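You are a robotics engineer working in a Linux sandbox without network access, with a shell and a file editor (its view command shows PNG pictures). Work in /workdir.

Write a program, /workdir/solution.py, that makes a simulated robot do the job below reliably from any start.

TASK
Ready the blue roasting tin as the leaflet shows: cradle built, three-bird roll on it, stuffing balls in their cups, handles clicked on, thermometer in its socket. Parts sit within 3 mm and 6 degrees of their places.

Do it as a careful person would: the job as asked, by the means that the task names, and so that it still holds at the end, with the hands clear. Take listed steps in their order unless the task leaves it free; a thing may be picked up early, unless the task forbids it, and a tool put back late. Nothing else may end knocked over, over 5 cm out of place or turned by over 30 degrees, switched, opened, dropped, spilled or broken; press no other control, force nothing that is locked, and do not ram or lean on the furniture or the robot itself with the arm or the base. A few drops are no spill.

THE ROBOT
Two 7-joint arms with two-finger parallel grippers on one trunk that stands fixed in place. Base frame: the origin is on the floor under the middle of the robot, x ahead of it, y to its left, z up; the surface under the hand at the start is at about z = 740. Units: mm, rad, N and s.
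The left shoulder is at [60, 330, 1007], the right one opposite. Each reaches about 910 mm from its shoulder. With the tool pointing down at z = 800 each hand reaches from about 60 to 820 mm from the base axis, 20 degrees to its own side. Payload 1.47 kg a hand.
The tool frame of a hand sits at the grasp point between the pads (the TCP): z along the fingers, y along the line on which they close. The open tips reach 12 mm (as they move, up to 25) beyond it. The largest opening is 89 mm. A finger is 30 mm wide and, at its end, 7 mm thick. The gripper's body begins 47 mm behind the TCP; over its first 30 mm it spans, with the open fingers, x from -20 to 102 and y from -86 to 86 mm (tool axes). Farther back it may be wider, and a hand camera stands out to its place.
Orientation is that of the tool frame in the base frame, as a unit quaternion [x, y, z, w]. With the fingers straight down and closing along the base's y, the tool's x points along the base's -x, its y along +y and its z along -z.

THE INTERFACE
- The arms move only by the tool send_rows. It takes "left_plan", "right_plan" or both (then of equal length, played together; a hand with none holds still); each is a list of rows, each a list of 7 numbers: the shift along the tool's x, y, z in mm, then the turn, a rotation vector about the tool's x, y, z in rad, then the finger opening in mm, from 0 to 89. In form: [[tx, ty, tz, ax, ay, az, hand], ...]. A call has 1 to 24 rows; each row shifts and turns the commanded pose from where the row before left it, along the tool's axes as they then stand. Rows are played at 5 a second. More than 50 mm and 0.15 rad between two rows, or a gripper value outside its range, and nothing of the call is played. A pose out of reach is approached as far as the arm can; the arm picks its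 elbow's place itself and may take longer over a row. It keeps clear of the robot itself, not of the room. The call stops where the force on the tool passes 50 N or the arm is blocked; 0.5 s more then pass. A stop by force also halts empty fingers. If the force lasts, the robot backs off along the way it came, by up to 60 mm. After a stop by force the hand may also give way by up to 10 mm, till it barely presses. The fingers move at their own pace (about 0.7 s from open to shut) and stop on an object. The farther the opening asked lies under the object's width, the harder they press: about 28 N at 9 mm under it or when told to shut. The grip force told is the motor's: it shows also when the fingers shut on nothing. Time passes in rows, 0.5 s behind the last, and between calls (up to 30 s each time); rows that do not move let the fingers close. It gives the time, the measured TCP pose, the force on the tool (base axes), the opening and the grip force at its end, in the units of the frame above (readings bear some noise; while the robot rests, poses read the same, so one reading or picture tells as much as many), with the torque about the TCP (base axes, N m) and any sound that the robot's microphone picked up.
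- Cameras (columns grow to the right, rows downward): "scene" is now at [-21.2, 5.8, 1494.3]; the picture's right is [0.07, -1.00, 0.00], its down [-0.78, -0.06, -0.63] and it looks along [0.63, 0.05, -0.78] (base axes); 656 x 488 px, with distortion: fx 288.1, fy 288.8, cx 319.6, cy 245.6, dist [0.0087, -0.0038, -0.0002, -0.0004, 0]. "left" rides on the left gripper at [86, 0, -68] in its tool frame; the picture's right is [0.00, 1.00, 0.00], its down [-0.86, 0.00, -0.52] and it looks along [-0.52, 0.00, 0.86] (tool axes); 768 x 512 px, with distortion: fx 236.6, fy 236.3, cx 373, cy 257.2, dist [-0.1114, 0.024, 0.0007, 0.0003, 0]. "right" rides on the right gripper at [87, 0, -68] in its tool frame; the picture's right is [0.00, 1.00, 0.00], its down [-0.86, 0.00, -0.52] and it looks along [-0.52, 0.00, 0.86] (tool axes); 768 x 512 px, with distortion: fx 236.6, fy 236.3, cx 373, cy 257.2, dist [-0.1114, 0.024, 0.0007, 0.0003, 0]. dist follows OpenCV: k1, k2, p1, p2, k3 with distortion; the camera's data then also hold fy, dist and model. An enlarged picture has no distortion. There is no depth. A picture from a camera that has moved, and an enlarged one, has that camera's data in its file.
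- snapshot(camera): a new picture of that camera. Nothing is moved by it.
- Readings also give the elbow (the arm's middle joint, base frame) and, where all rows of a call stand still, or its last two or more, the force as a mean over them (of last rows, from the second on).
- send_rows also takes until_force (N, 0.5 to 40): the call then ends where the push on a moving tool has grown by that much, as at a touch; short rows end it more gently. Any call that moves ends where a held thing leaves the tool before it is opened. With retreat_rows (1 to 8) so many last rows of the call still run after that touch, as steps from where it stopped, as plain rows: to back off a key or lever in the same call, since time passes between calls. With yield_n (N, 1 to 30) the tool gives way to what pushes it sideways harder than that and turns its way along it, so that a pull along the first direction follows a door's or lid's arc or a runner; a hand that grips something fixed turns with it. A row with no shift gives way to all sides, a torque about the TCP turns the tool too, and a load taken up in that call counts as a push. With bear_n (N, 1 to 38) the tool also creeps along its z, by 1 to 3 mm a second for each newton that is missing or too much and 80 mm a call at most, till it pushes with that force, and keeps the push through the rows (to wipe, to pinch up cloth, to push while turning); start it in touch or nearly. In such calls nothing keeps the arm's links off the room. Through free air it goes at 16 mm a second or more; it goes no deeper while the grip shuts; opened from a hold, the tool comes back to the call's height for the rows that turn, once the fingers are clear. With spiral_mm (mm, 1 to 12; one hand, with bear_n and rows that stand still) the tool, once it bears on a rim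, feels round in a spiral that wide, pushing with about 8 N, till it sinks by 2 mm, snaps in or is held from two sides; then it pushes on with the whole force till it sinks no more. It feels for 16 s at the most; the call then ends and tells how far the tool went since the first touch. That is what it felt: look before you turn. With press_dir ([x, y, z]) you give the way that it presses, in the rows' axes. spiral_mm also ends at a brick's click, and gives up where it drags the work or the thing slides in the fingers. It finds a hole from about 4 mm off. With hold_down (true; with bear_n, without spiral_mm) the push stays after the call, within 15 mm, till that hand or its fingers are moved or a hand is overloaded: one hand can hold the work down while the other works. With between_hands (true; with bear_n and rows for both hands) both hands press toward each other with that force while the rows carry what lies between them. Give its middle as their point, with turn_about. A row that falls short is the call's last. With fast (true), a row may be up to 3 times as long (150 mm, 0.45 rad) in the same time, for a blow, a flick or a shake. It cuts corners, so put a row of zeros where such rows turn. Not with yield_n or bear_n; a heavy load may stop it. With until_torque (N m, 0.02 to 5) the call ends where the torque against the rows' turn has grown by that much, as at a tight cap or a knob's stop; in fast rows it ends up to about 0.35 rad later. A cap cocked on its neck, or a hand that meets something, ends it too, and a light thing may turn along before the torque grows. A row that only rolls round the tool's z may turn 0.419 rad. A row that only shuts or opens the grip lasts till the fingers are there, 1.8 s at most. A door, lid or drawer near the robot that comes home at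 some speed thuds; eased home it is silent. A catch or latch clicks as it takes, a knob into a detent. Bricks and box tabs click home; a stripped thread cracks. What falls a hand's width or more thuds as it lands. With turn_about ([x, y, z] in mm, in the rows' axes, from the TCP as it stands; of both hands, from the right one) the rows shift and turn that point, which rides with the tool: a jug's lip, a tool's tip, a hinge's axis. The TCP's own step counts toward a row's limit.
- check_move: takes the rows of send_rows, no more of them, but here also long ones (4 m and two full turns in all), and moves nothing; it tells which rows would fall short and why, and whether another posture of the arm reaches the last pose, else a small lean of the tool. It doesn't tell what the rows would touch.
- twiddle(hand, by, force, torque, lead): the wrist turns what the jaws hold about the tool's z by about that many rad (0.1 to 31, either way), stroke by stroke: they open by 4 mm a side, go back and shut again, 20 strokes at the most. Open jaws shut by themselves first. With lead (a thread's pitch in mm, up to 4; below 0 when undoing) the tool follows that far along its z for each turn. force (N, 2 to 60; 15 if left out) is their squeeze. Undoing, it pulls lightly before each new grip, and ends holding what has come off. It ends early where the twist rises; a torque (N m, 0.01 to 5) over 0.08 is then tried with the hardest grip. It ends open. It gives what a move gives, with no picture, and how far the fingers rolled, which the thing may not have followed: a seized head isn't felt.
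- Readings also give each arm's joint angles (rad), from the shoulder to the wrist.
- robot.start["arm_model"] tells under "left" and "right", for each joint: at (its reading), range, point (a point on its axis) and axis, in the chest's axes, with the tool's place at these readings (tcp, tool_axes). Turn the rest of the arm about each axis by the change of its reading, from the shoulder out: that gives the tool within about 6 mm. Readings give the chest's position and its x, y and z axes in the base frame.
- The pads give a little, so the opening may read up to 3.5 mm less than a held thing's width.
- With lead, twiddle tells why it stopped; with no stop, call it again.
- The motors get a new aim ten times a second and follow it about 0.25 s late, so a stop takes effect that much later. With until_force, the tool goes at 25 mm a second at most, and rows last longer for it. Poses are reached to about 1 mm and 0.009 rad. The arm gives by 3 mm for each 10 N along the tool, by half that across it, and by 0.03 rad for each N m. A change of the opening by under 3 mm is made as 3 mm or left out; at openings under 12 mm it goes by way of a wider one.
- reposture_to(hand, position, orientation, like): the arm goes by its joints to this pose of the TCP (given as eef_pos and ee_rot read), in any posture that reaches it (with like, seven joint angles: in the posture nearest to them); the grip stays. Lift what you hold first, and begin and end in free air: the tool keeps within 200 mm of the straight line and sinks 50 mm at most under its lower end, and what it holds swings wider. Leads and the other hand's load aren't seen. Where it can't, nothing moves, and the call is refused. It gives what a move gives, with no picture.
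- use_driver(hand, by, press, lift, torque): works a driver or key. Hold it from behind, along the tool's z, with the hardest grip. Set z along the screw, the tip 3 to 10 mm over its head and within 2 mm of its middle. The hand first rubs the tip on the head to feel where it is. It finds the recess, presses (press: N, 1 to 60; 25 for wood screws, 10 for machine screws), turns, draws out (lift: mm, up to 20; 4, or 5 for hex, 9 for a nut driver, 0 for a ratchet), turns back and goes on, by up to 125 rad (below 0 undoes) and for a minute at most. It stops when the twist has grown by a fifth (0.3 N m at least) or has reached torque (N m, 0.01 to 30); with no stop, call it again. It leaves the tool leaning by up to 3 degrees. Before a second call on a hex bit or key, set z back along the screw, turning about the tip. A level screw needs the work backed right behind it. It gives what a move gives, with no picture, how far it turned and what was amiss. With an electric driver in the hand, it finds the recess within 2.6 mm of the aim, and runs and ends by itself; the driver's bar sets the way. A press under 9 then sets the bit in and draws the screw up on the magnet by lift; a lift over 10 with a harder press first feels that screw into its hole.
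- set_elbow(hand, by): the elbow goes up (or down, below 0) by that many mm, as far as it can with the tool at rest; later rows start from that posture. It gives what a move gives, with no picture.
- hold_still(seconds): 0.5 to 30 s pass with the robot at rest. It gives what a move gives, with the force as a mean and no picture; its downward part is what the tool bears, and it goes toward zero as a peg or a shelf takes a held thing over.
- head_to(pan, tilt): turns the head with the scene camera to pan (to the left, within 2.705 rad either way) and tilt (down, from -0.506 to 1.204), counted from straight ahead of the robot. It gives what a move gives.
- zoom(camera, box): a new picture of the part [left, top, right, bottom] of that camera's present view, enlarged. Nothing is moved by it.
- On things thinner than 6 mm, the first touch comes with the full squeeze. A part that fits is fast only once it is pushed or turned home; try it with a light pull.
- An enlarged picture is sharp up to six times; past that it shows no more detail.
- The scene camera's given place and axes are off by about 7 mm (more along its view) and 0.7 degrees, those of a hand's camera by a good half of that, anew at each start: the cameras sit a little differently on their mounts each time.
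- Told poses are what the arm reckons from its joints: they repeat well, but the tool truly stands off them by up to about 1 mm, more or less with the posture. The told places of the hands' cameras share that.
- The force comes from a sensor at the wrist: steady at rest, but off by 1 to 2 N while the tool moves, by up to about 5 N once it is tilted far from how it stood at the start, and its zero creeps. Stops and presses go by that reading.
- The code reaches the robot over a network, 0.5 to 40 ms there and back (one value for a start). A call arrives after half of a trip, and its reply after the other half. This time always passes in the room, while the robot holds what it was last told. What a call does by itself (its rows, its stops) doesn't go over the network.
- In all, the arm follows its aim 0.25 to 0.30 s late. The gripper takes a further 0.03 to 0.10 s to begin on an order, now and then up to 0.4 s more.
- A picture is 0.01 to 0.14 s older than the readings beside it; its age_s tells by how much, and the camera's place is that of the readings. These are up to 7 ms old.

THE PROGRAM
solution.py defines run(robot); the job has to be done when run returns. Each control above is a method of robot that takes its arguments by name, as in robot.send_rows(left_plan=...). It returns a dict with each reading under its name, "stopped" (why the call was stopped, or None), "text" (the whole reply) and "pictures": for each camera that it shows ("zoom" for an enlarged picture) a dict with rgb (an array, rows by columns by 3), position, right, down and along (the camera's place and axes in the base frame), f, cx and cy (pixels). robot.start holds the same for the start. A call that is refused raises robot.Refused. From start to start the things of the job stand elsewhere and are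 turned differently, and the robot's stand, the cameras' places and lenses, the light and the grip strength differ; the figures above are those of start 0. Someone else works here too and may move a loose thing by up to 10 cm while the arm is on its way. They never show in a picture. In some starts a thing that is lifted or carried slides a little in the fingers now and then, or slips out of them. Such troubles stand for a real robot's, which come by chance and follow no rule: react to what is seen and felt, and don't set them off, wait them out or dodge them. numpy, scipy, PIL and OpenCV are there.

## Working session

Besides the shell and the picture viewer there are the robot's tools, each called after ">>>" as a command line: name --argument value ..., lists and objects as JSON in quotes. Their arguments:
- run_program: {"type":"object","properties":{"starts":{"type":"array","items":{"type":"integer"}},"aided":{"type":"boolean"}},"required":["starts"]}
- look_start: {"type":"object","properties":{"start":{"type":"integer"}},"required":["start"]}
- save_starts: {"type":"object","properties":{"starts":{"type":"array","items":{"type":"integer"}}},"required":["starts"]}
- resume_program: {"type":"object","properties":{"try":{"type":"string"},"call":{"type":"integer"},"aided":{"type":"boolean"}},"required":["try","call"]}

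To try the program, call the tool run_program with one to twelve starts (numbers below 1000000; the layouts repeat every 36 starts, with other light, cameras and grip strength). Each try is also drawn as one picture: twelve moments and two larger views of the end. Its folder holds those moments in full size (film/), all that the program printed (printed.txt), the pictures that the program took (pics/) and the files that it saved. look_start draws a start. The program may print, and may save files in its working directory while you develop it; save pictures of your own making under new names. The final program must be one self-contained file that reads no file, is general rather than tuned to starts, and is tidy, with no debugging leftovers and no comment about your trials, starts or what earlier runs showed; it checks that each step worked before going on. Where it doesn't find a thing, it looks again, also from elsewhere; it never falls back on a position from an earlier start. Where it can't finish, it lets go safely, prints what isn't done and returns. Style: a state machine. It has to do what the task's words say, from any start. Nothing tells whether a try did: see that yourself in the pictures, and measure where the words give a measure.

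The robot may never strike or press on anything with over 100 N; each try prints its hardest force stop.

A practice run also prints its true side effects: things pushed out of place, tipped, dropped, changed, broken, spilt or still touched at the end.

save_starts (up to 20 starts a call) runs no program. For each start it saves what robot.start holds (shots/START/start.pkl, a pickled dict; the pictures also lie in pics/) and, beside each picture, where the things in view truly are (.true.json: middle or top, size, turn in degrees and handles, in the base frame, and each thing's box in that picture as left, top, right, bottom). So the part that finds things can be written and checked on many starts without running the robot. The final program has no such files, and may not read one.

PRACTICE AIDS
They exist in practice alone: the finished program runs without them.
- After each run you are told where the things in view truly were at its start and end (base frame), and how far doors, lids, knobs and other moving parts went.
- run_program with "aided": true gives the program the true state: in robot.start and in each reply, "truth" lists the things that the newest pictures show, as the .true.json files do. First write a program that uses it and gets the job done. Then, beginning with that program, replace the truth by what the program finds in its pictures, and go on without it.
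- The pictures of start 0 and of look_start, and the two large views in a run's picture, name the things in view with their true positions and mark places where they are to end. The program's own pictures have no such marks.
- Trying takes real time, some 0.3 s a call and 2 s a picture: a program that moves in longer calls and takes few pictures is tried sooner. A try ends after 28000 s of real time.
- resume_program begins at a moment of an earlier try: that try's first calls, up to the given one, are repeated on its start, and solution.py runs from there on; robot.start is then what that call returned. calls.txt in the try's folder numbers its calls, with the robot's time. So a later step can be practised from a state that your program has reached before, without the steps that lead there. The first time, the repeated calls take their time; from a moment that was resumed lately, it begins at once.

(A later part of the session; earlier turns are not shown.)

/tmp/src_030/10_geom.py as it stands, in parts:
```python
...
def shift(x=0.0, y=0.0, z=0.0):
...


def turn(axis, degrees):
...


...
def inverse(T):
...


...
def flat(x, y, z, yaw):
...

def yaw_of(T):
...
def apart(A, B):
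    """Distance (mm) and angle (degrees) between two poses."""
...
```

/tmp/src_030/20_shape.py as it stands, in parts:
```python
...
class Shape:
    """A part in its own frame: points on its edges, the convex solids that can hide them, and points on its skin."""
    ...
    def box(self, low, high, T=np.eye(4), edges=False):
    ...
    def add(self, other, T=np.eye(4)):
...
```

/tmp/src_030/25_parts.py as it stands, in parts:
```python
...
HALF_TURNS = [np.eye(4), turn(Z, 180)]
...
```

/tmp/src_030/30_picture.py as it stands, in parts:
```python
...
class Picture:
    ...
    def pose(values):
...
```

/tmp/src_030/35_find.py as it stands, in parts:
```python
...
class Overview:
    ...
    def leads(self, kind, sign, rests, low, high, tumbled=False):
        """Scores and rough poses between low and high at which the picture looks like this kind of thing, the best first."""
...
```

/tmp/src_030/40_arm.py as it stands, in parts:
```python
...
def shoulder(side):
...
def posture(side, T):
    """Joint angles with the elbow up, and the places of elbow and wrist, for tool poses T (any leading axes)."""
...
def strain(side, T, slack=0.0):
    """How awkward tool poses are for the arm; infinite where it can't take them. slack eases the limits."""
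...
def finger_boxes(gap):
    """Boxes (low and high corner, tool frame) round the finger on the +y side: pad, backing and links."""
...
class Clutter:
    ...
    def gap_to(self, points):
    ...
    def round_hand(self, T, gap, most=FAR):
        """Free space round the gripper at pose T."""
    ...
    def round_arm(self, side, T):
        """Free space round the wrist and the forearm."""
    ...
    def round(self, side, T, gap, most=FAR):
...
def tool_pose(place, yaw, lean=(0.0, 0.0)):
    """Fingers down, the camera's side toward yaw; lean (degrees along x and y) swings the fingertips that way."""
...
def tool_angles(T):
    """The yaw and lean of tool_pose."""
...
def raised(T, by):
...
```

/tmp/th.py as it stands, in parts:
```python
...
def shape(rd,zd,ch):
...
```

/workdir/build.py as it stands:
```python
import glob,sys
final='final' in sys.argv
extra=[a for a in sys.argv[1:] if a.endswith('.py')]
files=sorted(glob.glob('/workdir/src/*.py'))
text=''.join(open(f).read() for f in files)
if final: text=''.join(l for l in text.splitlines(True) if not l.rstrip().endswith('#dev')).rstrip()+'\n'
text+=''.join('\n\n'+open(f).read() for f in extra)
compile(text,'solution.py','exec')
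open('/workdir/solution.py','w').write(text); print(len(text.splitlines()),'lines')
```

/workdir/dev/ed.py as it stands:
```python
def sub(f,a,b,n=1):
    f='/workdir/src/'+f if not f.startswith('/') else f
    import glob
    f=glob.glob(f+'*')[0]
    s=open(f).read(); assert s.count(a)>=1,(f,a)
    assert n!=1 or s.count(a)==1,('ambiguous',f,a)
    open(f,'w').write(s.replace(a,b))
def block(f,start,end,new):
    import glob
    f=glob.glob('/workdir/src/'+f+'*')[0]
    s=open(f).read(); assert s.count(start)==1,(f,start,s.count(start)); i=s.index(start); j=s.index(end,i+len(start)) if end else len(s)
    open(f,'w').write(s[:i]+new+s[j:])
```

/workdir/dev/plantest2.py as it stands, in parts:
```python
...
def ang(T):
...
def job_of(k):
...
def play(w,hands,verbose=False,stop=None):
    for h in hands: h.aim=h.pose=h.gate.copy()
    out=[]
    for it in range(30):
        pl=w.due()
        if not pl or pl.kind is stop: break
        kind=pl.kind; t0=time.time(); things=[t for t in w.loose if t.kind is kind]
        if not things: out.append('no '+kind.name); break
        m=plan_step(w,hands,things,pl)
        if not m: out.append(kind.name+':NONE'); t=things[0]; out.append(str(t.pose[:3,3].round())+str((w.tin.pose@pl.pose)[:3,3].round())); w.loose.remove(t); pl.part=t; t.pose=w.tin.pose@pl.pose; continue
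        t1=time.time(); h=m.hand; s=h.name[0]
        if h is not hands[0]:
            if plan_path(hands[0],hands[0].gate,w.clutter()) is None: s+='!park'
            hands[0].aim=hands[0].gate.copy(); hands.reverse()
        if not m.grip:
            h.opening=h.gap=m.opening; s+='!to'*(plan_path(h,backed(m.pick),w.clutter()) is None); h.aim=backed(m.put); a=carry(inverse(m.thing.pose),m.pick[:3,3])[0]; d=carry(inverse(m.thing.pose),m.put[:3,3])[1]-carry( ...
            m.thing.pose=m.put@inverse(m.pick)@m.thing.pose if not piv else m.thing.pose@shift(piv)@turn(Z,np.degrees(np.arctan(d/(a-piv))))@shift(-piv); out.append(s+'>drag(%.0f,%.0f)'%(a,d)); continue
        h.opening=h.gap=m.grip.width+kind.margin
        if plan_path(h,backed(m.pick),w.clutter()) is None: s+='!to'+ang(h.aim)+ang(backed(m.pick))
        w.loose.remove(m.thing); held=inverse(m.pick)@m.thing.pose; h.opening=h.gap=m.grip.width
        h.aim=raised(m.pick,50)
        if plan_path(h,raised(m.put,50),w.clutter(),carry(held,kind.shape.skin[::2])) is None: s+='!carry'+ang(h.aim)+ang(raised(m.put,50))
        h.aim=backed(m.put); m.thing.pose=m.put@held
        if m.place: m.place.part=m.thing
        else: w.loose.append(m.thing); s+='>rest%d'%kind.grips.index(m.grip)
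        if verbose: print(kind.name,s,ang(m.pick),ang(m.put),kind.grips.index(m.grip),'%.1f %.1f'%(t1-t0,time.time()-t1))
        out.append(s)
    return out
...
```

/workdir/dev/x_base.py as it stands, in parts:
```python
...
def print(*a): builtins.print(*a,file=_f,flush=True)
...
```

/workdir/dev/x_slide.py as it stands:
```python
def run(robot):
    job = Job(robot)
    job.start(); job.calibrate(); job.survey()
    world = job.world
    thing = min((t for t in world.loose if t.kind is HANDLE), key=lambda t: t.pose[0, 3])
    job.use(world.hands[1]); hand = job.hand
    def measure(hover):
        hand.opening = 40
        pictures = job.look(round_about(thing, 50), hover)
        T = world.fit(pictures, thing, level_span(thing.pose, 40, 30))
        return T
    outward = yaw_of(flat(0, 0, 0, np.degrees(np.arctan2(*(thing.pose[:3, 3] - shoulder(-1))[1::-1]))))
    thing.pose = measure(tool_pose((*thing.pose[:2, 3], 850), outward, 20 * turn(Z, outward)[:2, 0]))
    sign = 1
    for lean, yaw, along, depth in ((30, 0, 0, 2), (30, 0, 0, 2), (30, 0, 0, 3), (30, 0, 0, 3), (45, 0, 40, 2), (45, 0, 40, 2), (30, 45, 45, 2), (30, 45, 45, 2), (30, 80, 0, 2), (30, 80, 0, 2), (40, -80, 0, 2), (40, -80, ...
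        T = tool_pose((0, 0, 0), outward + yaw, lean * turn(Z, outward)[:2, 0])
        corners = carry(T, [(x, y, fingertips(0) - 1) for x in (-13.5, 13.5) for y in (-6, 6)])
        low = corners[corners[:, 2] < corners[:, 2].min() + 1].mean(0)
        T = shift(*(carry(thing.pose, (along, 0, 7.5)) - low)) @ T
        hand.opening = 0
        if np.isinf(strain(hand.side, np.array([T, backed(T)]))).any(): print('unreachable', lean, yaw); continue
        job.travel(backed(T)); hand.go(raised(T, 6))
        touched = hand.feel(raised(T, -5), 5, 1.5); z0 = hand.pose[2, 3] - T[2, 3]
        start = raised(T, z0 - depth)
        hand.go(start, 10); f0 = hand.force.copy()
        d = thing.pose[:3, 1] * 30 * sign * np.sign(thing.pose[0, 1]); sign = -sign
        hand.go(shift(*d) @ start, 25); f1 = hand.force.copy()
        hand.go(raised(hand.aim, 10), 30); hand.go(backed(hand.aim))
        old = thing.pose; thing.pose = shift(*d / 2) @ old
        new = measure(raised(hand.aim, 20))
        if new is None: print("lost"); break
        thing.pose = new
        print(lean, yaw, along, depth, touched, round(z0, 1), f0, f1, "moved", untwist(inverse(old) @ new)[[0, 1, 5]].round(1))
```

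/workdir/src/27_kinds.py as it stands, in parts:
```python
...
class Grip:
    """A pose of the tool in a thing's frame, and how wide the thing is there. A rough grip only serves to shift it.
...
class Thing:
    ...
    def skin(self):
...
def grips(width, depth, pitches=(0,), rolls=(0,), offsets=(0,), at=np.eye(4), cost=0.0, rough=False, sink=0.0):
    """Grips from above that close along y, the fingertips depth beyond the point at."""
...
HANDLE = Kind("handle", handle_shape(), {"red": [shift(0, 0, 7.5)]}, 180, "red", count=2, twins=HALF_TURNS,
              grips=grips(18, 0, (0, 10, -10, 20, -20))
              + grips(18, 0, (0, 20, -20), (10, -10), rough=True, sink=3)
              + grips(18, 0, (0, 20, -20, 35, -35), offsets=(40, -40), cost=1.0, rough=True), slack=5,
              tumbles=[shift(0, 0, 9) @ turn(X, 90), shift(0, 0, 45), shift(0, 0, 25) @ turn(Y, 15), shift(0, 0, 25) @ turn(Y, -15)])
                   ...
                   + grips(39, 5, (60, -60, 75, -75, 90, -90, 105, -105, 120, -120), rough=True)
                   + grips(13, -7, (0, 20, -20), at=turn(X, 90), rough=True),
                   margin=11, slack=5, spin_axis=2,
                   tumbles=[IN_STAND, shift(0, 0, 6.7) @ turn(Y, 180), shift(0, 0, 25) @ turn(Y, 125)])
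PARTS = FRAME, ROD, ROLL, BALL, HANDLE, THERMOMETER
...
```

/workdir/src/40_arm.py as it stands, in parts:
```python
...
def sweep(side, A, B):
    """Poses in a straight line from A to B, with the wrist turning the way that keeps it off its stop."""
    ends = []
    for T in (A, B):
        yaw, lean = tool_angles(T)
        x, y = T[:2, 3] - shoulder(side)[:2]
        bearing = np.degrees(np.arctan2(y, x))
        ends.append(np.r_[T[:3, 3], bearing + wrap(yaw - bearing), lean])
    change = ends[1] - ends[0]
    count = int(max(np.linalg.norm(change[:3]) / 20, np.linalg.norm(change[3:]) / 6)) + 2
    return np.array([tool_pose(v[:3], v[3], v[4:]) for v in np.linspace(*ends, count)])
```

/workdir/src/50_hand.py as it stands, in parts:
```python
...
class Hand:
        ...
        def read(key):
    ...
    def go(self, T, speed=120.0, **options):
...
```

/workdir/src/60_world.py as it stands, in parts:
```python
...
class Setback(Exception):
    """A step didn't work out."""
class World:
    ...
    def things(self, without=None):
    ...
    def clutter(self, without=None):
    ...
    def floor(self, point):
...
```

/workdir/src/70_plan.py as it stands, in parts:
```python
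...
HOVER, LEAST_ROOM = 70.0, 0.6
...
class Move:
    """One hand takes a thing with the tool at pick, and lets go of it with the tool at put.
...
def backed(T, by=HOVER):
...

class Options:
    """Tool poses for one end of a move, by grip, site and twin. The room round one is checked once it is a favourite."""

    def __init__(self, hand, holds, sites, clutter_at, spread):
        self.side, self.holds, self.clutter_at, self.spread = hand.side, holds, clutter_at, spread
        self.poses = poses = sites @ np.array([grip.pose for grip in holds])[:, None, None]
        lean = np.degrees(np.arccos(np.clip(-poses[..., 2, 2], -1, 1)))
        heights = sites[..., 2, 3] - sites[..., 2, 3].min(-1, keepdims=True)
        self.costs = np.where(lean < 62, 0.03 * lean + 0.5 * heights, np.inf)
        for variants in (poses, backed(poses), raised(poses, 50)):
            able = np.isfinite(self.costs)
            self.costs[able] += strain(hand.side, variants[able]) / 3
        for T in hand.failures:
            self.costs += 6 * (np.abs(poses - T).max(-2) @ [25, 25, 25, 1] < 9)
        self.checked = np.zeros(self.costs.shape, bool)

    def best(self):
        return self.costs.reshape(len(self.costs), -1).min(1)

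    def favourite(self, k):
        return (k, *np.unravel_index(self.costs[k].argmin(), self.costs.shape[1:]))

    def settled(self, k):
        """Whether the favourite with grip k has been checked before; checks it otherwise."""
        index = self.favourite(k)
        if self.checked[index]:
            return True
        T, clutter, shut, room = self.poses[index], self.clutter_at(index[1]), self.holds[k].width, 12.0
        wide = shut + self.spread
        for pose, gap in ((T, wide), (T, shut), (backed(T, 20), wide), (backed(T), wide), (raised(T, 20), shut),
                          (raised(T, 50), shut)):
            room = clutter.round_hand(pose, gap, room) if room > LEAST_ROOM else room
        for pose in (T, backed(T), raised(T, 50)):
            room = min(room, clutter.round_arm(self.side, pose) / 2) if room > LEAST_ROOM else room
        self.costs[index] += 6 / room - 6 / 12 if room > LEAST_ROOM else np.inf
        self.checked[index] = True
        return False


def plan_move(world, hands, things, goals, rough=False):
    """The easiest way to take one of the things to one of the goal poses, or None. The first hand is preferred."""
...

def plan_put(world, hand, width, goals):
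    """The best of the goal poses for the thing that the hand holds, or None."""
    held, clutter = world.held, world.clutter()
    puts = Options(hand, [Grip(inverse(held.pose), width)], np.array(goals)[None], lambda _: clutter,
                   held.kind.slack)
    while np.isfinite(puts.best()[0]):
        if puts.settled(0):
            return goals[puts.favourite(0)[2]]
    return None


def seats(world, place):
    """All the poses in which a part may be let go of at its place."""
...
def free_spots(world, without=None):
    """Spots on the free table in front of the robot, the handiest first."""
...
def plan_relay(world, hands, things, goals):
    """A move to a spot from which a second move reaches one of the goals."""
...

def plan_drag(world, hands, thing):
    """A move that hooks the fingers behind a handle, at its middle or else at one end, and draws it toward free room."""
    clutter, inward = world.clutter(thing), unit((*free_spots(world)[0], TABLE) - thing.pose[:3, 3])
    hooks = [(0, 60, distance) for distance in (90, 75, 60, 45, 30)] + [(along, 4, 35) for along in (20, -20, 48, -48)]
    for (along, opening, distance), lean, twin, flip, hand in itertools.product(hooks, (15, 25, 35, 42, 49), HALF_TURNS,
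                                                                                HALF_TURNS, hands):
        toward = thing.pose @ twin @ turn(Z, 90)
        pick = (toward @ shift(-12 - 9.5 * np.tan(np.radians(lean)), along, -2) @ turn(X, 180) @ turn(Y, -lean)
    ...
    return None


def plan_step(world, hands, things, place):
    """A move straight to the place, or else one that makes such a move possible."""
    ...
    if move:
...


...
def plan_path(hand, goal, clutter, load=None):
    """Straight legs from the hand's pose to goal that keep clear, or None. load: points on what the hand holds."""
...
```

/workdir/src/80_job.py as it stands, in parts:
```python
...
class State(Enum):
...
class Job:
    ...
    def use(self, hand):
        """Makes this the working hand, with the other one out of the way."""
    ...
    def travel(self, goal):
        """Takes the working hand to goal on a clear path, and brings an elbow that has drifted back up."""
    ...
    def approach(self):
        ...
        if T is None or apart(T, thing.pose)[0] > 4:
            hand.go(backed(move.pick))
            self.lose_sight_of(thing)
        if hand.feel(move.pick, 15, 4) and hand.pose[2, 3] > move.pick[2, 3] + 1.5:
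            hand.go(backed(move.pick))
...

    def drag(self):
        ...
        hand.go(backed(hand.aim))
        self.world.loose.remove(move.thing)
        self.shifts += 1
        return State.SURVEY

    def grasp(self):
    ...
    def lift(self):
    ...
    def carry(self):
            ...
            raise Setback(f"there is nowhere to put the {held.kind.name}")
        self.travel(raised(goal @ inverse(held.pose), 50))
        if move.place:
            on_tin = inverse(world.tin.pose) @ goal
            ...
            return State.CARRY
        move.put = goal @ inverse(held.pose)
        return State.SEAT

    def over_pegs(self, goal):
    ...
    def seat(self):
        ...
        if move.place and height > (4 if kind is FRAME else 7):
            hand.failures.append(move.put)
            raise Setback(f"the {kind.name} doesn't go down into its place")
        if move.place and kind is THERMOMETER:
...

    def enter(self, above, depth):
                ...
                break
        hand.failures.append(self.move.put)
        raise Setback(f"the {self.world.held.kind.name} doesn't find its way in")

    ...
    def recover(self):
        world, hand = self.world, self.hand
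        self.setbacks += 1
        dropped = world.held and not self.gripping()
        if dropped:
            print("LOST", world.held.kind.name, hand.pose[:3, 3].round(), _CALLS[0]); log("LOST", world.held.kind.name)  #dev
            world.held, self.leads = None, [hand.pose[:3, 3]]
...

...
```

```bash
cd /workdir && python3 - <<'EOF'
s=open('dev/x_slide.py').read()
s=s.replace("job.use(world.hands[1])","job.use(world.hands[0])").replace("shoulder(-1)","shoulder(1)")
s=s.replace("outward, 20 * turn(Z, outward)[:2, 0]))","outward))")
s=s.replace("""        T = tool_pose((0, 0, 0), outward + yaw, lean * turn(Z, outward)[:2, 0])
""","""        cands = [tool_pose(thing.pose[:3, 3] + 30 * Z, az + yaw + flip, lean * turn(Z, az)[:2, 0]) for az in range(0, 360, 15) for flip in (0, 180)]
        T = min(cands, key=lambda T: strain(1, np.array([T, backed(T), backed(T, 100)])).sum() + 100 * (min(world.clutter(thing).round(1, P, 40) for P in (T, backed(T))) < 10)).copy()
""")
s=s.replace("print(lean, yaw,","print(np.round(tool_angles(T)[1]), yaw,")
open('dev/x_slide.py','w').write(s)
EOF
python3 build.py dev/x_slide.py; python3 - <<'EOF'
import sys; sys.path.insert(0,'/workdir/dev')
from plantest2 import *
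world=job_of(14).world; thing=min((t for t in world.loose if t.kind is HANDLE), key=lambda t: t.pose[0, 3])
for lean,yaw in ((30,0),(45,0),(30,45),(30,80),(40,-80)):
    cands = [tool_pose(thing.pose[:3, 3] + 30 * Z, az + yaw + flip, lean * turn(Z, az)[:2, 0]) for az in range(0, 360, 15) for flip in (0, 180)]
    f=lambda T: strain(1, np.array([T, backed(T), backed(T, 100)])).sum() + 100 * (min(world.clutter(thing).round(1, P, 40) for P in (T, backed(T))) < 10)
    T=min(cands,key=f); print(lean,yaw,ang(T),f(T))
EOF
```

```text
2428 lines
30 0 ( 358  305 778 y  15 l30) 0.16307167786651922
45 0 ( 358  305 778 y  90 l45) 6.485425292274326
30 45 ( 358  305 778 y  30 l30) 100.2697627217811
30 80 ( 358  305 778 y  65 l30) 100.45302229324051
40 -80 ( 358  305 778 y -80 l40) 100.4389678008414
```

>>> run_program --starts '[14]'

```text
start 14: the program ran to its end; ended at 258 s after 154 calls; force stops 0; side effects: none; picture: runs/039_start14/film.png
truly, at the start (base frame, mm): blue roasting tin middle [615.0, 60.0, 758.0], turned -90.0 degrees; cradle frame middle [558.0, 309.0, 791.0], turned -89.0 degrees; cradle frame middle [559.0, 261.0, 791.0], turned -89.0 degrees; cradle rod middle [659.0, 336.0, 759.0], turned -89.0 degrees; cradle rod middle [691.0, 337.0, 759.0], turned -89.0 degrees; cradle rod middle [723.0, 337.0, 759.0], turned -89.0 degrees; cradle rod middle [755.0, 338.0, 759.0], turned -89.0 degrees; cradle rod middle [787.0, 338.0, 759.0], turned -89.0 degrees; three-bird roll middle [679.0, -240.0, 772.0], turned -90.0 degrees; stuffing ball middle [535.0, -143.0, 759.0], turned -129.0 degrees; stuffing ball middle [354.0, -267.0, 755.0], turned -70.0 degrees; stuffing ball middle [350.0, -40.0, 755.0], turned -55.0 degrees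; stuffing ball middle [411.0, -117.0, 755.0], turned 7.0 degrees; stuffing ball middle [414.0, 102.0, 755.0], turned 24.0 degrees; stuffing ball middle [435.0, -254.0, 755.0], turned -151.0 degrees; stuffing ball middle [615.0, -326.0, 759.0], turned 88.0 degrees
truly, at the end (base frame, mm): blue roasting tin middle [615.0, 60.0, 758.0], turned -90.0 degrees; cradle frame middle [558.0, 309.0, 791.0], turned -89.0 degrees; cradle frame middle [559.0, 261.0, 791.0], turned -89.0 degrees; cradle rod middle [659.0, 336.0, 759.0], turned -89.0 degrees; cradle rod middle [691.0, 337.0, 759.0], turned -89.0 degrees; cradle rod middle [723.0, 337.0, 759.0], turned -89.0 degrees; cradle rod middle [755.0, 338.0, 759.0], turned -89.0 degrees; cradle rod middle [787.0, 338.0, 759.0], turned -89.0 degrees; three-bird roll middle [679.0, -240.0, 772.0], turned -90.0 degrees; stuffing ball middle [535.0, -143.0, 759.0], turned -129.0 degrees; stuffing ball middle [354.0, -267.0, 755.0], turned -70.0 degrees; stuffing ball middle [350.0, -40.0, 755.0], turned -55.0 degrees; stuffing ball middle [411.0, -117.0, 755.0], turned 7.0 degrees; stuffing ball middle [414.0, 102.0, 755.0], turned 24.0 degrees; stuffing ball middle [435.0, -254.0, 755.0], turned -151.0 degrees; stuffing ball middle [615.0, -326.0, 759.0], turned 88.0 degrees
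[-29.  -8.] 0 0 2 True 2.3 [-2.1  0.1  6.6] [-0.1 -0.1  0.3] moved [-0.4  0.3 -0.1]
[-26.  15.] 0 0 2 True 2.3 [-1.9  0.3  6.4] [-0.2  0.   0.1] moved [ 1.9 17.6  0. ]
[-26.  15.] 0 0 3 True 4.3 [-2.9  0.7  9.5] [-0.3  0.1  0.2] moved [  0.  -15.5  -0. ]
[-29.  -8.] 0 0 3 True 2.3 [-2.7  0.4  9.6] [-0.3  0.3  0.1] moved [-0.4 17.3  0. ]
[12. 43.] 0 40 2 True 5.1 [-1.7  0.8  7.2] [-0.5 -0.2  0.2] moved [  1.1 -16.7   0.9]
unreachable 45 0
[-29.   8.] 45 45 2 True 1.7 [-1.8  0.   6.6] [0.  0.3 0.2] moved [-1.  17.4 -0.4]
[-29.   8.] 45 45 2 True 3.7 [-1.9  0.5  6.5] [-0.3 -0.1 -0.2] moved [-0.1  0.9  0.2]
[-29.   8.] 80 0 2 True 3.4 [-1.6 -0.2  5.7] [-0.3 -0.1 -0.1] moved [ 0.6 15.5 -0. ]
[-29.   8.] 80 0 2 True 1.3 [-1.8  0.4  6.1] [-0.7 -1.8  4. ] moved [-0.1  0.7 -0. ]
[-39.  10.] -80 0 2 True 1.0 [-1.6  0.3  6.2] [-0.3  0.1 -0.1] moved [ 0.2 -0.8  0.1]
[-39.  10.] -80 0 2 True 0.9 [0.2 0.9 5.3] [-0.3  0.2  0.1] moved [  1.5 -12.7  -1. ]
```

```bash
cd /workdir && cat /tmp/sy_t.txt | cut -c1-100; pkill -f synth.py; cat > /tmp/e4.py <<'EOF'
import sys; sys.path.insert(0,'/workdir/dev')
from ed import *
block('70','class Options:','def plan_put','''class Options:
    """Tool poses for one end of a move, by grip, site and twin. The room round one is checked once it is a favourite.

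    The fingers open by spread beyond the grip's width, and the tool needs room to rise by lift."""

    def __init__(self, hand, holds, sites, clutter_at, spread, lift=50):
        self.hand, self.holds, self.clutter_at, self.spread, self.lift = hand, holds, clutter_at, spread, lift
        self.poses = poses = sites @ np.array([grip.pose for grip in holds])[:, None, None]
        lean = np.degrees(np.arccos(np.clip(-poses[..., 2, 2], -1, 1)))
        heights = sites[..., 2, 3] - sites[..., 2, 3].min(-1, keepdims=True)
        self.costs = np.where(lean < 62, 0.03 * lean + 0.5 * heights, np.inf)
        for variants in (poses, backed(poses), raised(poses, lift)):
            able = np.isfinite(self.costs)
            self.costs[able] += strain(hand.side, variants[able]) / 3
        for T in hand.failures:
            self.costs += 6 * (np.abs(poses - T).max(-2) @ [25, 25, 25, 1] < 9)
        self.checked = np.zeros(self.costs.shape, bool)

    def best(self):
        return self.costs.reshape(len(self.costs), -1).min(1)

    def favourite(self, k):
        return (k, *np.unravel_index(self.costs[k].argmin(), self.costs.shape[1:]))

    def settled(self, k):
        """Whether the favourite with grip k has been checked before; checks it otherwise."""
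        index = self.favourite(k)
        if self.checked[index]:
            return True
        T, clutter, shut, room = self.poses[index], self.clutter_at(index[1]), self.holds[k].width, 12.0
        wide, risen = shut + self.spread, raised(T, self.lift)
        for pose, gap in ((T, wide), (T, shut), (backed(T, 20), wide), (backed(T), wide), (raised(T, 0.4 * self.lift), shut),
                          (risen, shut)):
            room = clutter.round_hand(pose, gap, room) if room > LEAST_ROOM else room
        for pose in (T, backed(T), risen):
            room = min(room, clutter.round_arm(self.hand.side, pose) / 2) if room > LEAST_ROOM else room
        self.costs[index] += 6 / room - 6 / 12 if room > LEAST_ROOM else np.inf
        self.checked[index] = True
        return False


def best_pair(pairs):
    """Of pairs of Options (picks and puts, one pair a hand, the first preferred) the easiest two poses with the same grip.

    Returns the hand, the grip, the site's number and the two poses; None if there are none."""
    holds = pairs[0][0].holds
    extras = np.add.outer(0.7 * np.arange(len(pairs)), [grip.cost for grip in holds])
    totals = np.array([picks.best() + puts.best() for picks, puts in pairs]) + extras
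    while np.isfinite(totals.min()):
        choice, k = np.unravel_index(totals.argmin(), totals.shape)
        picks, puts = pairs[choice]
        if all(options.settled(k) for options in sorted((puts, picks), key=lambda options: options.costs.size)):
            pick = picks.favourite(k)
            return picks.hand, holds[k], pick[1], picks.poses[pick], puts.poses[puts.favourite(k)]
        totals[choice, k] = picks.costs[k].min() + puts.costs[k].min() + extras[choice, k]
    return None


def plan_move(world, hands, things, goals, rough=False):
    """The easiest way to take one of the things to one of the goal poses, or None."""
    kind = things[0].kind
    holds = [grip for grip in kind.grips if rough or not grip.rough]
    starts = np.array([thing.pose for thing in things])[:, None] @ np.array(kind.twins)
    round_thing = functools.cache(lambda k: world.clutter(things[k]))
    round_goal = world.clutter(things[0] if len(things) == 1 else None)
    found = best_pair([(Options(hand, holds, starts, round_thing, kind.margin),
                        Options(hand, holds, np.array(goals)[None], lambda _: round_goal, kind.slack)) for hand in hands])
    if found is None:
        return None
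    hand, grip, site, pick, put = found
    return Move(hand, things[site], grip, grip.width + kind.margin, pick, put)


''')
block('70','def plan_drag','def plan_step','''@functools.cache
def hooks():
    """Poses of the shut fingers just behind a low thing: the origin is on the floor, and x points into the thing's side."""
    outline, poses = Shape(1.5), []
    for (low, high), k in itertools.product(finger_boxes(0)[:3], (1, -1)):
        outline.box(low * [1, k, 1], high * [1, k, 1], edges=True)
    for lean, bearing, yaw in itertools.product((5, 16, 27, 36, 44, 51), range(0, 360, 30), range(0, 360, 30)):
        T = tool_pose((0, 0, 0), yaw, lean * turn(Z, bearing)[:2, 0])
        points = carry(T, outline.points)
        points = points[points[:, 2] < points[:, 2].min() + 14]
        front = points[points[:, 0] > points[:, 0].max() - 1.5]
        if front[:, 2].min() < points[:, 2].min() + 3 or np.ptp(points[:, 0]) < 50:
            pose = shift(-2.5 - points[:, 0].max(), -front[:, 1].mean(), 2.5 - points[:, 2].min()) @ T
            poses.append(Grip(pose, 0, 0.05 * (20 - np.ptp(front[:, 1])) + 0.03 * np.ptp(points[:, 0])))
    return poses


def pushed(thing, contact, step):
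    """Where a thing on the floor goes when a point of it is pushed along by a short step."""
    lever = contact - thing.pose[:3, 3]
    spread = thing.kind.shape.skin.var(0).sum()
    angle = np.degrees(np.cross(lever, step)[2] / (spread + lever[:2] @ lever[:2]))
    return Thing(thing.kind, flat(*contact + step, angle) @ shift(*-contact) @ thing.pose)


def plan_drag(world, hands, thing):
    """A move that sets the shut fingers against a side or an end of a handle, and brings it toward free room."""
    clutter, spot = world.clutter(thing), free_spots(world)[0]
    base = flat(*thing.pose[:2, 3], world.floor(thing.pose[:3, 3]), yaw_of(thing.pose))
    faces = [flat(along, -9, 0, 90) for along in (0, 25, -25, 52, -52)] + [shift(-66)]
    least, choices = min(clutter.gap_to(thing.skin) - 0.5, 4), []

    def remoteness(thing):
        return np.linalg.norm(thing.skin[:, :2] - spot, axis=1).mean() - 2 * min(clutter.gap_to(thing.skin), 12)

    for face in (base @ twin @ face for twin in HALF_TURNS for face in faces):
        ends = []
        for skew in (0, 20, -20):
            step, moved = 10 * (face @ turn(Z, skew))[:3, 0], thing
            for count in range(1, 9):
                moved = pushed(moved, face[:3, 3] + (count - 1) * step, step)
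                if clutter.gap_to(moved.skin) < least or apart(moved.pose, thing.pose)[1] > 35:
                    break
                ends.append((remoteness(thing) - remoteness(moved), shift(*(count + 0.25) * step) @ face))
        ends = [(gain, end) for gain, end in ends if gain > 4]
        if ends:
            choices.append((face, *map(np.array, zip(*ends))))
    for face, gains, ends in sorted(choices, key=lambda choice: -choice[1].max()):
        pairs = [[Options(hand, hooks(), sites, lambda _: clutter, 0, 0) for sites in (face[None, None], ends[None])]
                 for hand in hands]
        for _, puts in pairs:
            puts.costs -= 0.08 * gains
        found = best_pair(pairs)
        if found:
            hand, _, _, pick, put = found
            if clutter.round(hand.side, (pick + put) / 2, 0) > LEAST_ROOM:
                return Move(hand, thing, None, 0, pick, put)
    return None


''')
block('/workdir/dev/plantest2.py' [len('/workdir/src/'):] if False else '../dev/plantest2.py','        if not m.grip:','        h.opening=h.gap=m.grip.width+kind.margin','''        if not m.grip:
            h.opening=h.gap=m.opening; s+='!to'*(plan_path(h,backed(m.pick),w.clutter()) is None); h.aim=backed(m.put); d=(m.put-m.pick)[:3,3]; L=np.linalg.norm(d); d=d/L
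            loc=carry(inverse(m.thing.pose),carry(m.pick,(0,0,24))); dl=m.thing.pose[:3,:3].T@d
            c=carry(m.thing.pose,(np.clip(loc[0],-66,66),-9*np.sign(dl[1]),0) if abs(dl[1])>.7 else (-66*np.sign(dl[0]),0,0)); t=m.thing
            for i in range(10): t=pushed(t,c+i*d*(L-2.5)/10,d*(L-2.5)/10)
            m.thing.pose=t.pose; out.append(s+'>drag(%.0f,%.0f,%.0f)'%(loc[0],*(L*dl[:2]))); continue
''')
sub('27','''                   + grips(13, -7, (0, 20, -20), at=turn(X, 90), rough=True),''','''                   + grips(13, -7, (0, 20, -20), at=turn(X, 90), rough=True)
                   + [grip for z in (-24, -36) for grip in grips(8, 5, (0, 15, -15, 30, -30, 45, -45), (0, 12, -12),
                                                                 at=shift(0, 0, z) @ turn(Y, 90), cost=1.0, rough=True)],''')
EOF
python3 /tmp/e4.py; OMP_NUM_THREADS=1 timeout 550 python3 dev/synth.py handle 19,30,42,53,57,77,93,98,103,109,116,127,145,170,176,180,183,186,188,197 v 2>&1 | cut -c1-170 & OMP_NUM_THREADS=1 timeout 550 python3 dev/synth.py thermometer 38,48,49,82,83 v 2>&1 | cut -c1-170; wait
```

```text
38 L 4 [804.  74.] at [703.  73.] yaw -111 gap 8.8 thermometer:NONE [703.  73. 759.][565. -69. 807.]
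48 L 2 [806.  65.] at [705.  64.] yaw -110 gap 10.1 thermometer:NONE [705.  64. 759.][565. -69. 807.
49 L 0 [806.  23.] at [805.  24.] yaw -135 gap 12.5 thermometer:NONE [805.  24. 759.][665. -69. 807.
82 L 12 [808.  29.] at [707.  29.] yaw -95 gap 13.4 thermometer:NONE [707.  29. 760.][564. -68. 807.
83 L 13 [800. 126.] at [698. 125.] yaw 144 gap 7.2 thermometer:NONE [698. 125. 759.][565. -69. 807.]
131 L 8 [814. 190.] at [764. 189.] yaw -77 gap 19.9 thermometer:NONE [764. 189. 760.][614. -69. 807.
38 L 4 [804.  74.] at [703.  73.] yaw -111 gap 8.8 l>rest39 r 7
48 L 2 [806.  65.] at [705.  64.] yaw -110 gap 10.1 l>rest36 r 7
49 L 0 [806.  23.] at [805.  24.] yaw -135 gap 12.5 l>rest41 r 4
82 L 12 [808.  29.] at [707.  29.] yaw -95 gap 13.4 l>rest41 r 7
83 L 13 [800. 126.] at [698. 125.] yaw 144 gap 7.2 l>rest39 r 7
thermometer 0 of 5 
19 L 10 [728. 477.] at [629. 526.] yaw 6 gap 23.4 l>drag(82,-82,-0) l>drag(-25,-18,-49) l>drag(82,-83,-0) l>rest5 l 6
30 L 1 [426. 467.] at [326. 569.] yaw -10 gap 29.5 l>drag(-7,28,-78) l 2
42 L 1 [547. 451.] at [446. 552.] yaw -35 gap 20.2 l>drag(-7,-0,-82) l 2
53 L 13 [633. 435.] at [531. 434.] yaw 24 gap 23.7 l>drag(76,-78,-28) l>drag(-7,-21,-59) l 4
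57 L 1 [558. 444.] at [457. 545.] yaw 142 gap 24.5 l>drag(7,-0,73) l 3
77 L 1 [528. 429.] at [428. 530.] yaw 135 gap 30.0 l>drag(-4,0,82) l 2
93 L 17 [402. 494.] at [300. 595.] yaw 4 gap 8.4 l>drag(84,-12,-4) l>drag(-88,73,-0) handle:NONE [361. 596. 748.][614. 139. 827.] 7
98 L 6 [488. 462.] at [437. 511.] yaw -38 gap 9.0 l>drag(-5,28,-78) l 2
103 L 9 [401. 475.] at [353. 476.] yaw -19 gap 11.0 l>drag(-5,28,-78) l 2
109 L 9 [760. 499.] at [712. 499.] yaw 4 gap 4.5 l>drag(88,-82,-0) l>drag(81,-82,0) l>drag(81,-82,0) l>drag(81,-83,-0) l>drag(1,0,-82) l>rest5 l 10
116 L 4 [713. 489.] at [613. 488.] yaw -2 gap 16.7 l>drag(76,-73,-0) l>drag(76,-53,0) handle:NONE [493. 492. 748.][565. -35. 827.] 6
127 L 9 [602. 490.] at [555. 490.] yaw -5 gap 12.9 l>drag(76,-32,0) l>drag(84,-21,8) l>drag(83,-82,0) l>drag(84,-83,0) handle:NONE [346. 496. 748.][473. 154. 827 11
145 L 9 [482. 455.] at [434. 456.] yaw -43 gap 10.2 l>drag(-7,28,-78) l 2
170 L 14 [744. 451.] at [695. 450.] yaw 27 gap 7.0 l>drag(85,-83,0) l>drag(84,-83,0) l>rest5 l 3
176 L 4 [436. 479.] at [336. 478.] yaw -11 gap 16.3 l>drag(26,18,-49) l>drag(-7,28,-78) l 4
180 L 4 [687. 442.] at [587. 441.] yaw 61 gap 13.0 l>drag(-52,-18,49) l>drag(82,-82,0) l>rest5 l 4
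183 L 17 [586. 475.] at [485. 575.] yaw -23 gap 7.4 l>drag(-4,-0,-72) l>rest5 l 3
186 L 0 [621. 456.] at [620. 456.] yaw 15 gap 23.4 l>drag(0,-25,-68) l>rest5 l 2
188 L 7 [653. 442.] at [604. 591.] yaw 32 gap 19.1 l>drag(85,-83,0) l>rest5 l 2
197 L 16 [716. 498.] at [664. 599.] yaw 3 gap 6.4 l>drag(81,-82,-0) l>drag(81,-82,0) l>drag(81,-82,0) l>drag(81,-49,-18) l>drag(18,18,-49) l>drag(-34,21,-59) l> 14
handle 4 of 20 93,116,127,197
```

```bash
cd /workdir && python3 - <<'EOF'
import sys; sys.path.insert(0,'/workdir/dev')
from ed import *
sub('80','''        self.world.loose.remove(move.thing)
        self.shifts += 1
        return State.SURVEY''','''        self.world.loose.remove(move.thing)
        self.leads.append(move.put[:3, 3])
        self.shifts += 1
        return State.SURVEY''')
EOF
(OMP_NUM_THREADS=1 timeout 560 python3 dev/synth.py ball 0:200 > /tmp/sy_b.txt 2>&1; OMP_NUM_THREADS=1 timeout 200 python3 dev/synth.py roll 0:40 >> /tmp/sy_b.txt 2>&1) & OMP_NUM_THREADS=1 timeout 560 python3 dev/synth.py thermometer 100:220 > /tmp/sy_t.txt 2>&1; cut -c1-130 /tmp/sy_t.txt /tmp/sy_b.txt
```

```text
170 L 14 [840.  38.] at [790.  38.] yaw -25 gap 6.7 r!carry( 765   39 827 y 155 l28)( 340 -139 822 y-148 l23)>rest37 r 5
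thermometer 1 of 120 170
186 L 0 [867.  81.] at [866.  81.] yaw 101 gap 3.9 ball:NONE [866.  81. 755.][579.  27. 759.] 4
ball 1 of 200 186
roll 0 of 40 
```

```bash
cd /workdir && cat > /tmp/e5.py <<'EOF'
import sys; sys.path.insert(0,'/workdir/dev')
from ed import *
sub('40','''        bearing = np.degrees(np.arctan2(y, x))
        ends''','''        bearing = np.degrees(np.arctan2(y, x) + side * posture(side, T)[0][6])
        ends''')
sub('80','''            hand.go(backed(move.pick))
            hand.failures.append(move.pick)
            raise Setback("the fingers met''','''            hand.go(backed(move.pick))
            raise Setback("the fingers met''')
sub('80','''            hand.go(backed(move.pick))
            hand.failures.append(move.pick)
''','''            hand.go(backed(move.pick))
''')
sub('80','''            hand.failures.append(move.put)
''','')
sub('80','''        hand.failures.append(self.move.put)
''','')
sub('80','''        self.travel(raised(goal @ inverse(held.pose), 50))
''','''        move.put = goal @ inverse(held.pose)
        self.travel(raised(move.put, 50))
''')
sub('80','''        self.setbacks += 1
        dropped''','''        self.setbacks += 1
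        if self.move:
            self.move.hand.failures += [self.move.put] if world.held else [self.move.pick]
        dropped''')
EOF
python3 /tmp/e5.py; python3 - <<'EOF'
import sys; sys.path.insert(0,'/workdir/dev')
from plantest2 import *
for side in (1,-1):
    for yaw in (-100,60): print(side,yaw,side*np.degrees(posture(side,tool_pose((500,330*side,800),yaw))[0][6]))
EOF
OMP_NUM_THREADS=1 python3 dev/synth.py thermometer 170 v; grep -n "failures" src/*.py
```

```text
1 -100 -100.0
1 60 59.99999999999999
-1 -100 -100.0
-1 60 59.99999999999999
170 L 14 [840.  38.] at [790.  38.] yaw -25 gap 6.7 r>rest37 r 4
thermometer 0 of 1 
src/50_hand.py:50:    upright, which keeps the elbow off the wall. failures are poses at which something went wrong. tip is where the fingers truly stand in the
src/50_hand.py:59:        self.parked, self.failures, self.bias = False, [], np.eye(4)
src/70_plan.py:40:        for T in hand.failures:
src/80_job.py:552:            self.move.hand.failures += [self.move.put] if world.held else [self.move.pick]
```

```bash
cd /workdir && python3 build.py && OMP_NUM_THREADS=1 timeout 570 python3 dev/plantest2.py 0 1 2 3 4 5 6 7 8 > /tmp/p1.txt 2>&1 & cd /workdir; OMP_NUM_THREADS=1 timeout 570 python3 dev/plantest2.py 9 10 11 12 13 14 15 16 17 > /tmp/p2.txt 2>&1; wait; cat /tmp/p1.txt /tmp/p2.txt | sed 's/ z 0.*0 / /' | cut -c1-190
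```

```text
2449 lines
0 (664.6 60.4 740.0 yaw -89.9  l l l l l l l r l r l l r r r r l l>drag(0,-25,-68) l no thermometer 16
1 (434.1 188.6 740.0 yaw -11.5 l l l l l l l l l l l l l l l r l l>drag(-7,-21,-59) l no thermometer 18
2 (565.0 60.2 740.0 yaw -90.1  l l l l l l l r r r r l l r r r l>rest20 l l>drag(0,-28,78) l no thermometer 14
3 (517.9 158.7 740.0 yaw 0.7 z l l l l l l l l l l l l l r r r l>rest5 l l>drag(0,-28,-78) l>rest5 l no thermometer 20
4 (564.7 60.0 740.0 yaw -90.1  l l l l l l l r r r r l r r r r l l>drag(7,21,59) l no thermometer 18
5 (543.5 63.8 740.0 yaw 89.6 z l l l l l l l r r r r l r r r r l>drag(-6,-0,-13) l>drag(76,-82,-0) l>drag(-25,-18,-49) r>rest20 l l>drag(7,15,40) l no thermometer 25
6 (614.5 109.6 740.0 yaw -90.0 l l l l l l l r r l l l l r r r l>rest5 l l>drag(-0,-0,83) l no thermometer 25
7 (546.0 174.9 740.0 yaw -1.6  l l l l l l l l l l l l l l r r l l>rest5 l no thermometer 15
8 (614.3 60.3 740.0 yaw -90.0  l l l l l l l r r r l l r r r r l l>drag(7,28,78) l no thermometer 17
9 (487.9 60.5 740.0 yaw 99.0 z l l l l l l l r r r r l l r r r l l>drag(0,-28,-78) l>rest5 l no thermometer 16
10 (522.1 84.7 740.0 yaw -169.5 l l l l l l l r r r l l l r r r l l>drag(0,-28,-78) l no thermometer 17
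11 (665.1 109.9 740.0 yaw -90.0 l l l l l l l r r l l l l r r r l l>drag(4,28,78) l>rest5 l no thermometer 19
12 (564.4 61.3 740.0 yaw -90.0  l l l l l l l r r r r l r r r r l l>drag(1,-28,-78) l>rest5 l no thermometer 17
13 (565.0 60.1 740.0 yaw -89.8  l l l l l l l r r r r l l r r r l l>drag(7,-28,78) l no thermometer 15
14 (615.0 60.0 740.0 yaw -89.4  l l l l l l l r r r l l r r r r l l no thermometer 16
15 (564.3 111.4 740.0 yaw -89.8 l l l l l l l r r r l l r r r r l l>drag(7,-28,78) l no thermometer 18
16 (582.0 213.5 740.0 yaw -1.4  l l l l l l l l l l l l r l r l l l>drag(83,-82,0) l>rest5 l no thermometer 22
17 (520.2 152.5 740.0 yaw 171.9 l l l l l l l l l l l l r r r r l l>rest5 l no thermometer 20
```

```bash
cd /workdir && cat > /tmp/e6.py <<'EOF'
import sys; sys.path.insert(0,'/workdir/dev')
from ed import *
block('70','def plan_drag','def within_reach','''def shoves(world, thing):
    """For each place at a handle's sides and ends: its pose, the poses to which it could be pushed, and what each gains."""
    clutter, spot = world.clutter(thing), free_spots(world)[0]
    base = flat(*thing.pose[:2, 3], world.floor(thing.pose[:3, 3]), yaw_of(thing.pose))
    faces = [flat(along, -9, 0, 90) for along in (0, 25, -25, 52, -52)] + [shift(-66)]
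    least = min(clutter.gap_to(thing.skin) - 0.5, 4)

    def remoteness(thing):
        return np.linalg.norm(thing.skin[:, :2] - spot, axis=1).mean() - 2 * min(clutter.gap_to(thing.skin), 12)

    for face in (base @ twin @ face for twin in HALF_TURNS for face in faces):
        ends, gains = [], []
        for skew in (0, 20, -20):
            step, moved = 10 * (face @ turn(Z, skew))[:3, 0], thing
            for count in range(1, 9):
                moved = pushed(moved, face[:3, 3] + (count - 1) * step, step)
                if clutter.gap_to(moved.skin) < least or apart(moved.pose, thing.pose)[1] > 35:
                    break
                gain = remoteness(thing) - remoteness(moved)
                if gain > 4:
                    ends, gains = ends + [shift(*(count + 0.25) * step) @ face], gains + [gain]
        if ends:
            yield face, np.array(ends), np.array(gains)


def plan_drag(world, hands, things):
    """A move that sets the shut fingers against one of the handles and brings it toward free room, or None."""
    choices = [(thing, *shove) for thing in things for shove in shoves(world, thing)]
    for thing, face, ends, gains in sorted(choices, key=lambda choice: -choice[-1].max()):
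        clutter = world.clutter(thing)
        pairs = [[Options(hand, hooks(), sites, lambda _: clutter, 0, 0) for sites in (face[None, None], ends[None])]
                 for hand in hands]
        for _, puts in pairs:
            puts.costs -= 0.08 * gains
        found = best_pair(pairs)
        if found:
            hand, _, _, pick, put = found
            if clutter.round(hand.side, (pick + put) / 2, 0) > LEAST_ROOM:
                return Move(hand, thing, None, 0, pick, put)
    return None


def plan_step(world, hands, things, place):
    """A move straight to the place, or else one that makes such a move possible."""
    goals = seats(world, place)
    move = plan_move(world, hands, things, goals)
    if move:
        move.place, move.shifts = place, False
    move = move or plan_relay(world, hands, things, goals)
    return move or (plan_drag(world, hands, things) if place.kind is HANDLE else None)


''')
EOF
python3 /tmp/e6.py; python3 build.py; OMP_NUM_THREADS=1 timeout 570 python3 dev/plantest2.py 5 2 1 | cut -c1-190
```

```text
2454 lines
5 (543.5 63.8 740.0 yaw 89.6 z l l l l l l l r r r r l r r r r l>drag(9,15,40) l>rest16 l l>drag(0,-28,-78) l>rest5 l no thermometer 21
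2 (565.0 60.2 740.0 yaw -90.1  l l l l l l l r r r r l l r r r l>rest20 l l>drag(0,-28,78) l no thermometer 15
1 (434.1 188.6 740.0 yaw -11.5 l l l l l l l l l l l l l l l r l l>drag(-7,-21,-59) l no thermometer 19
```

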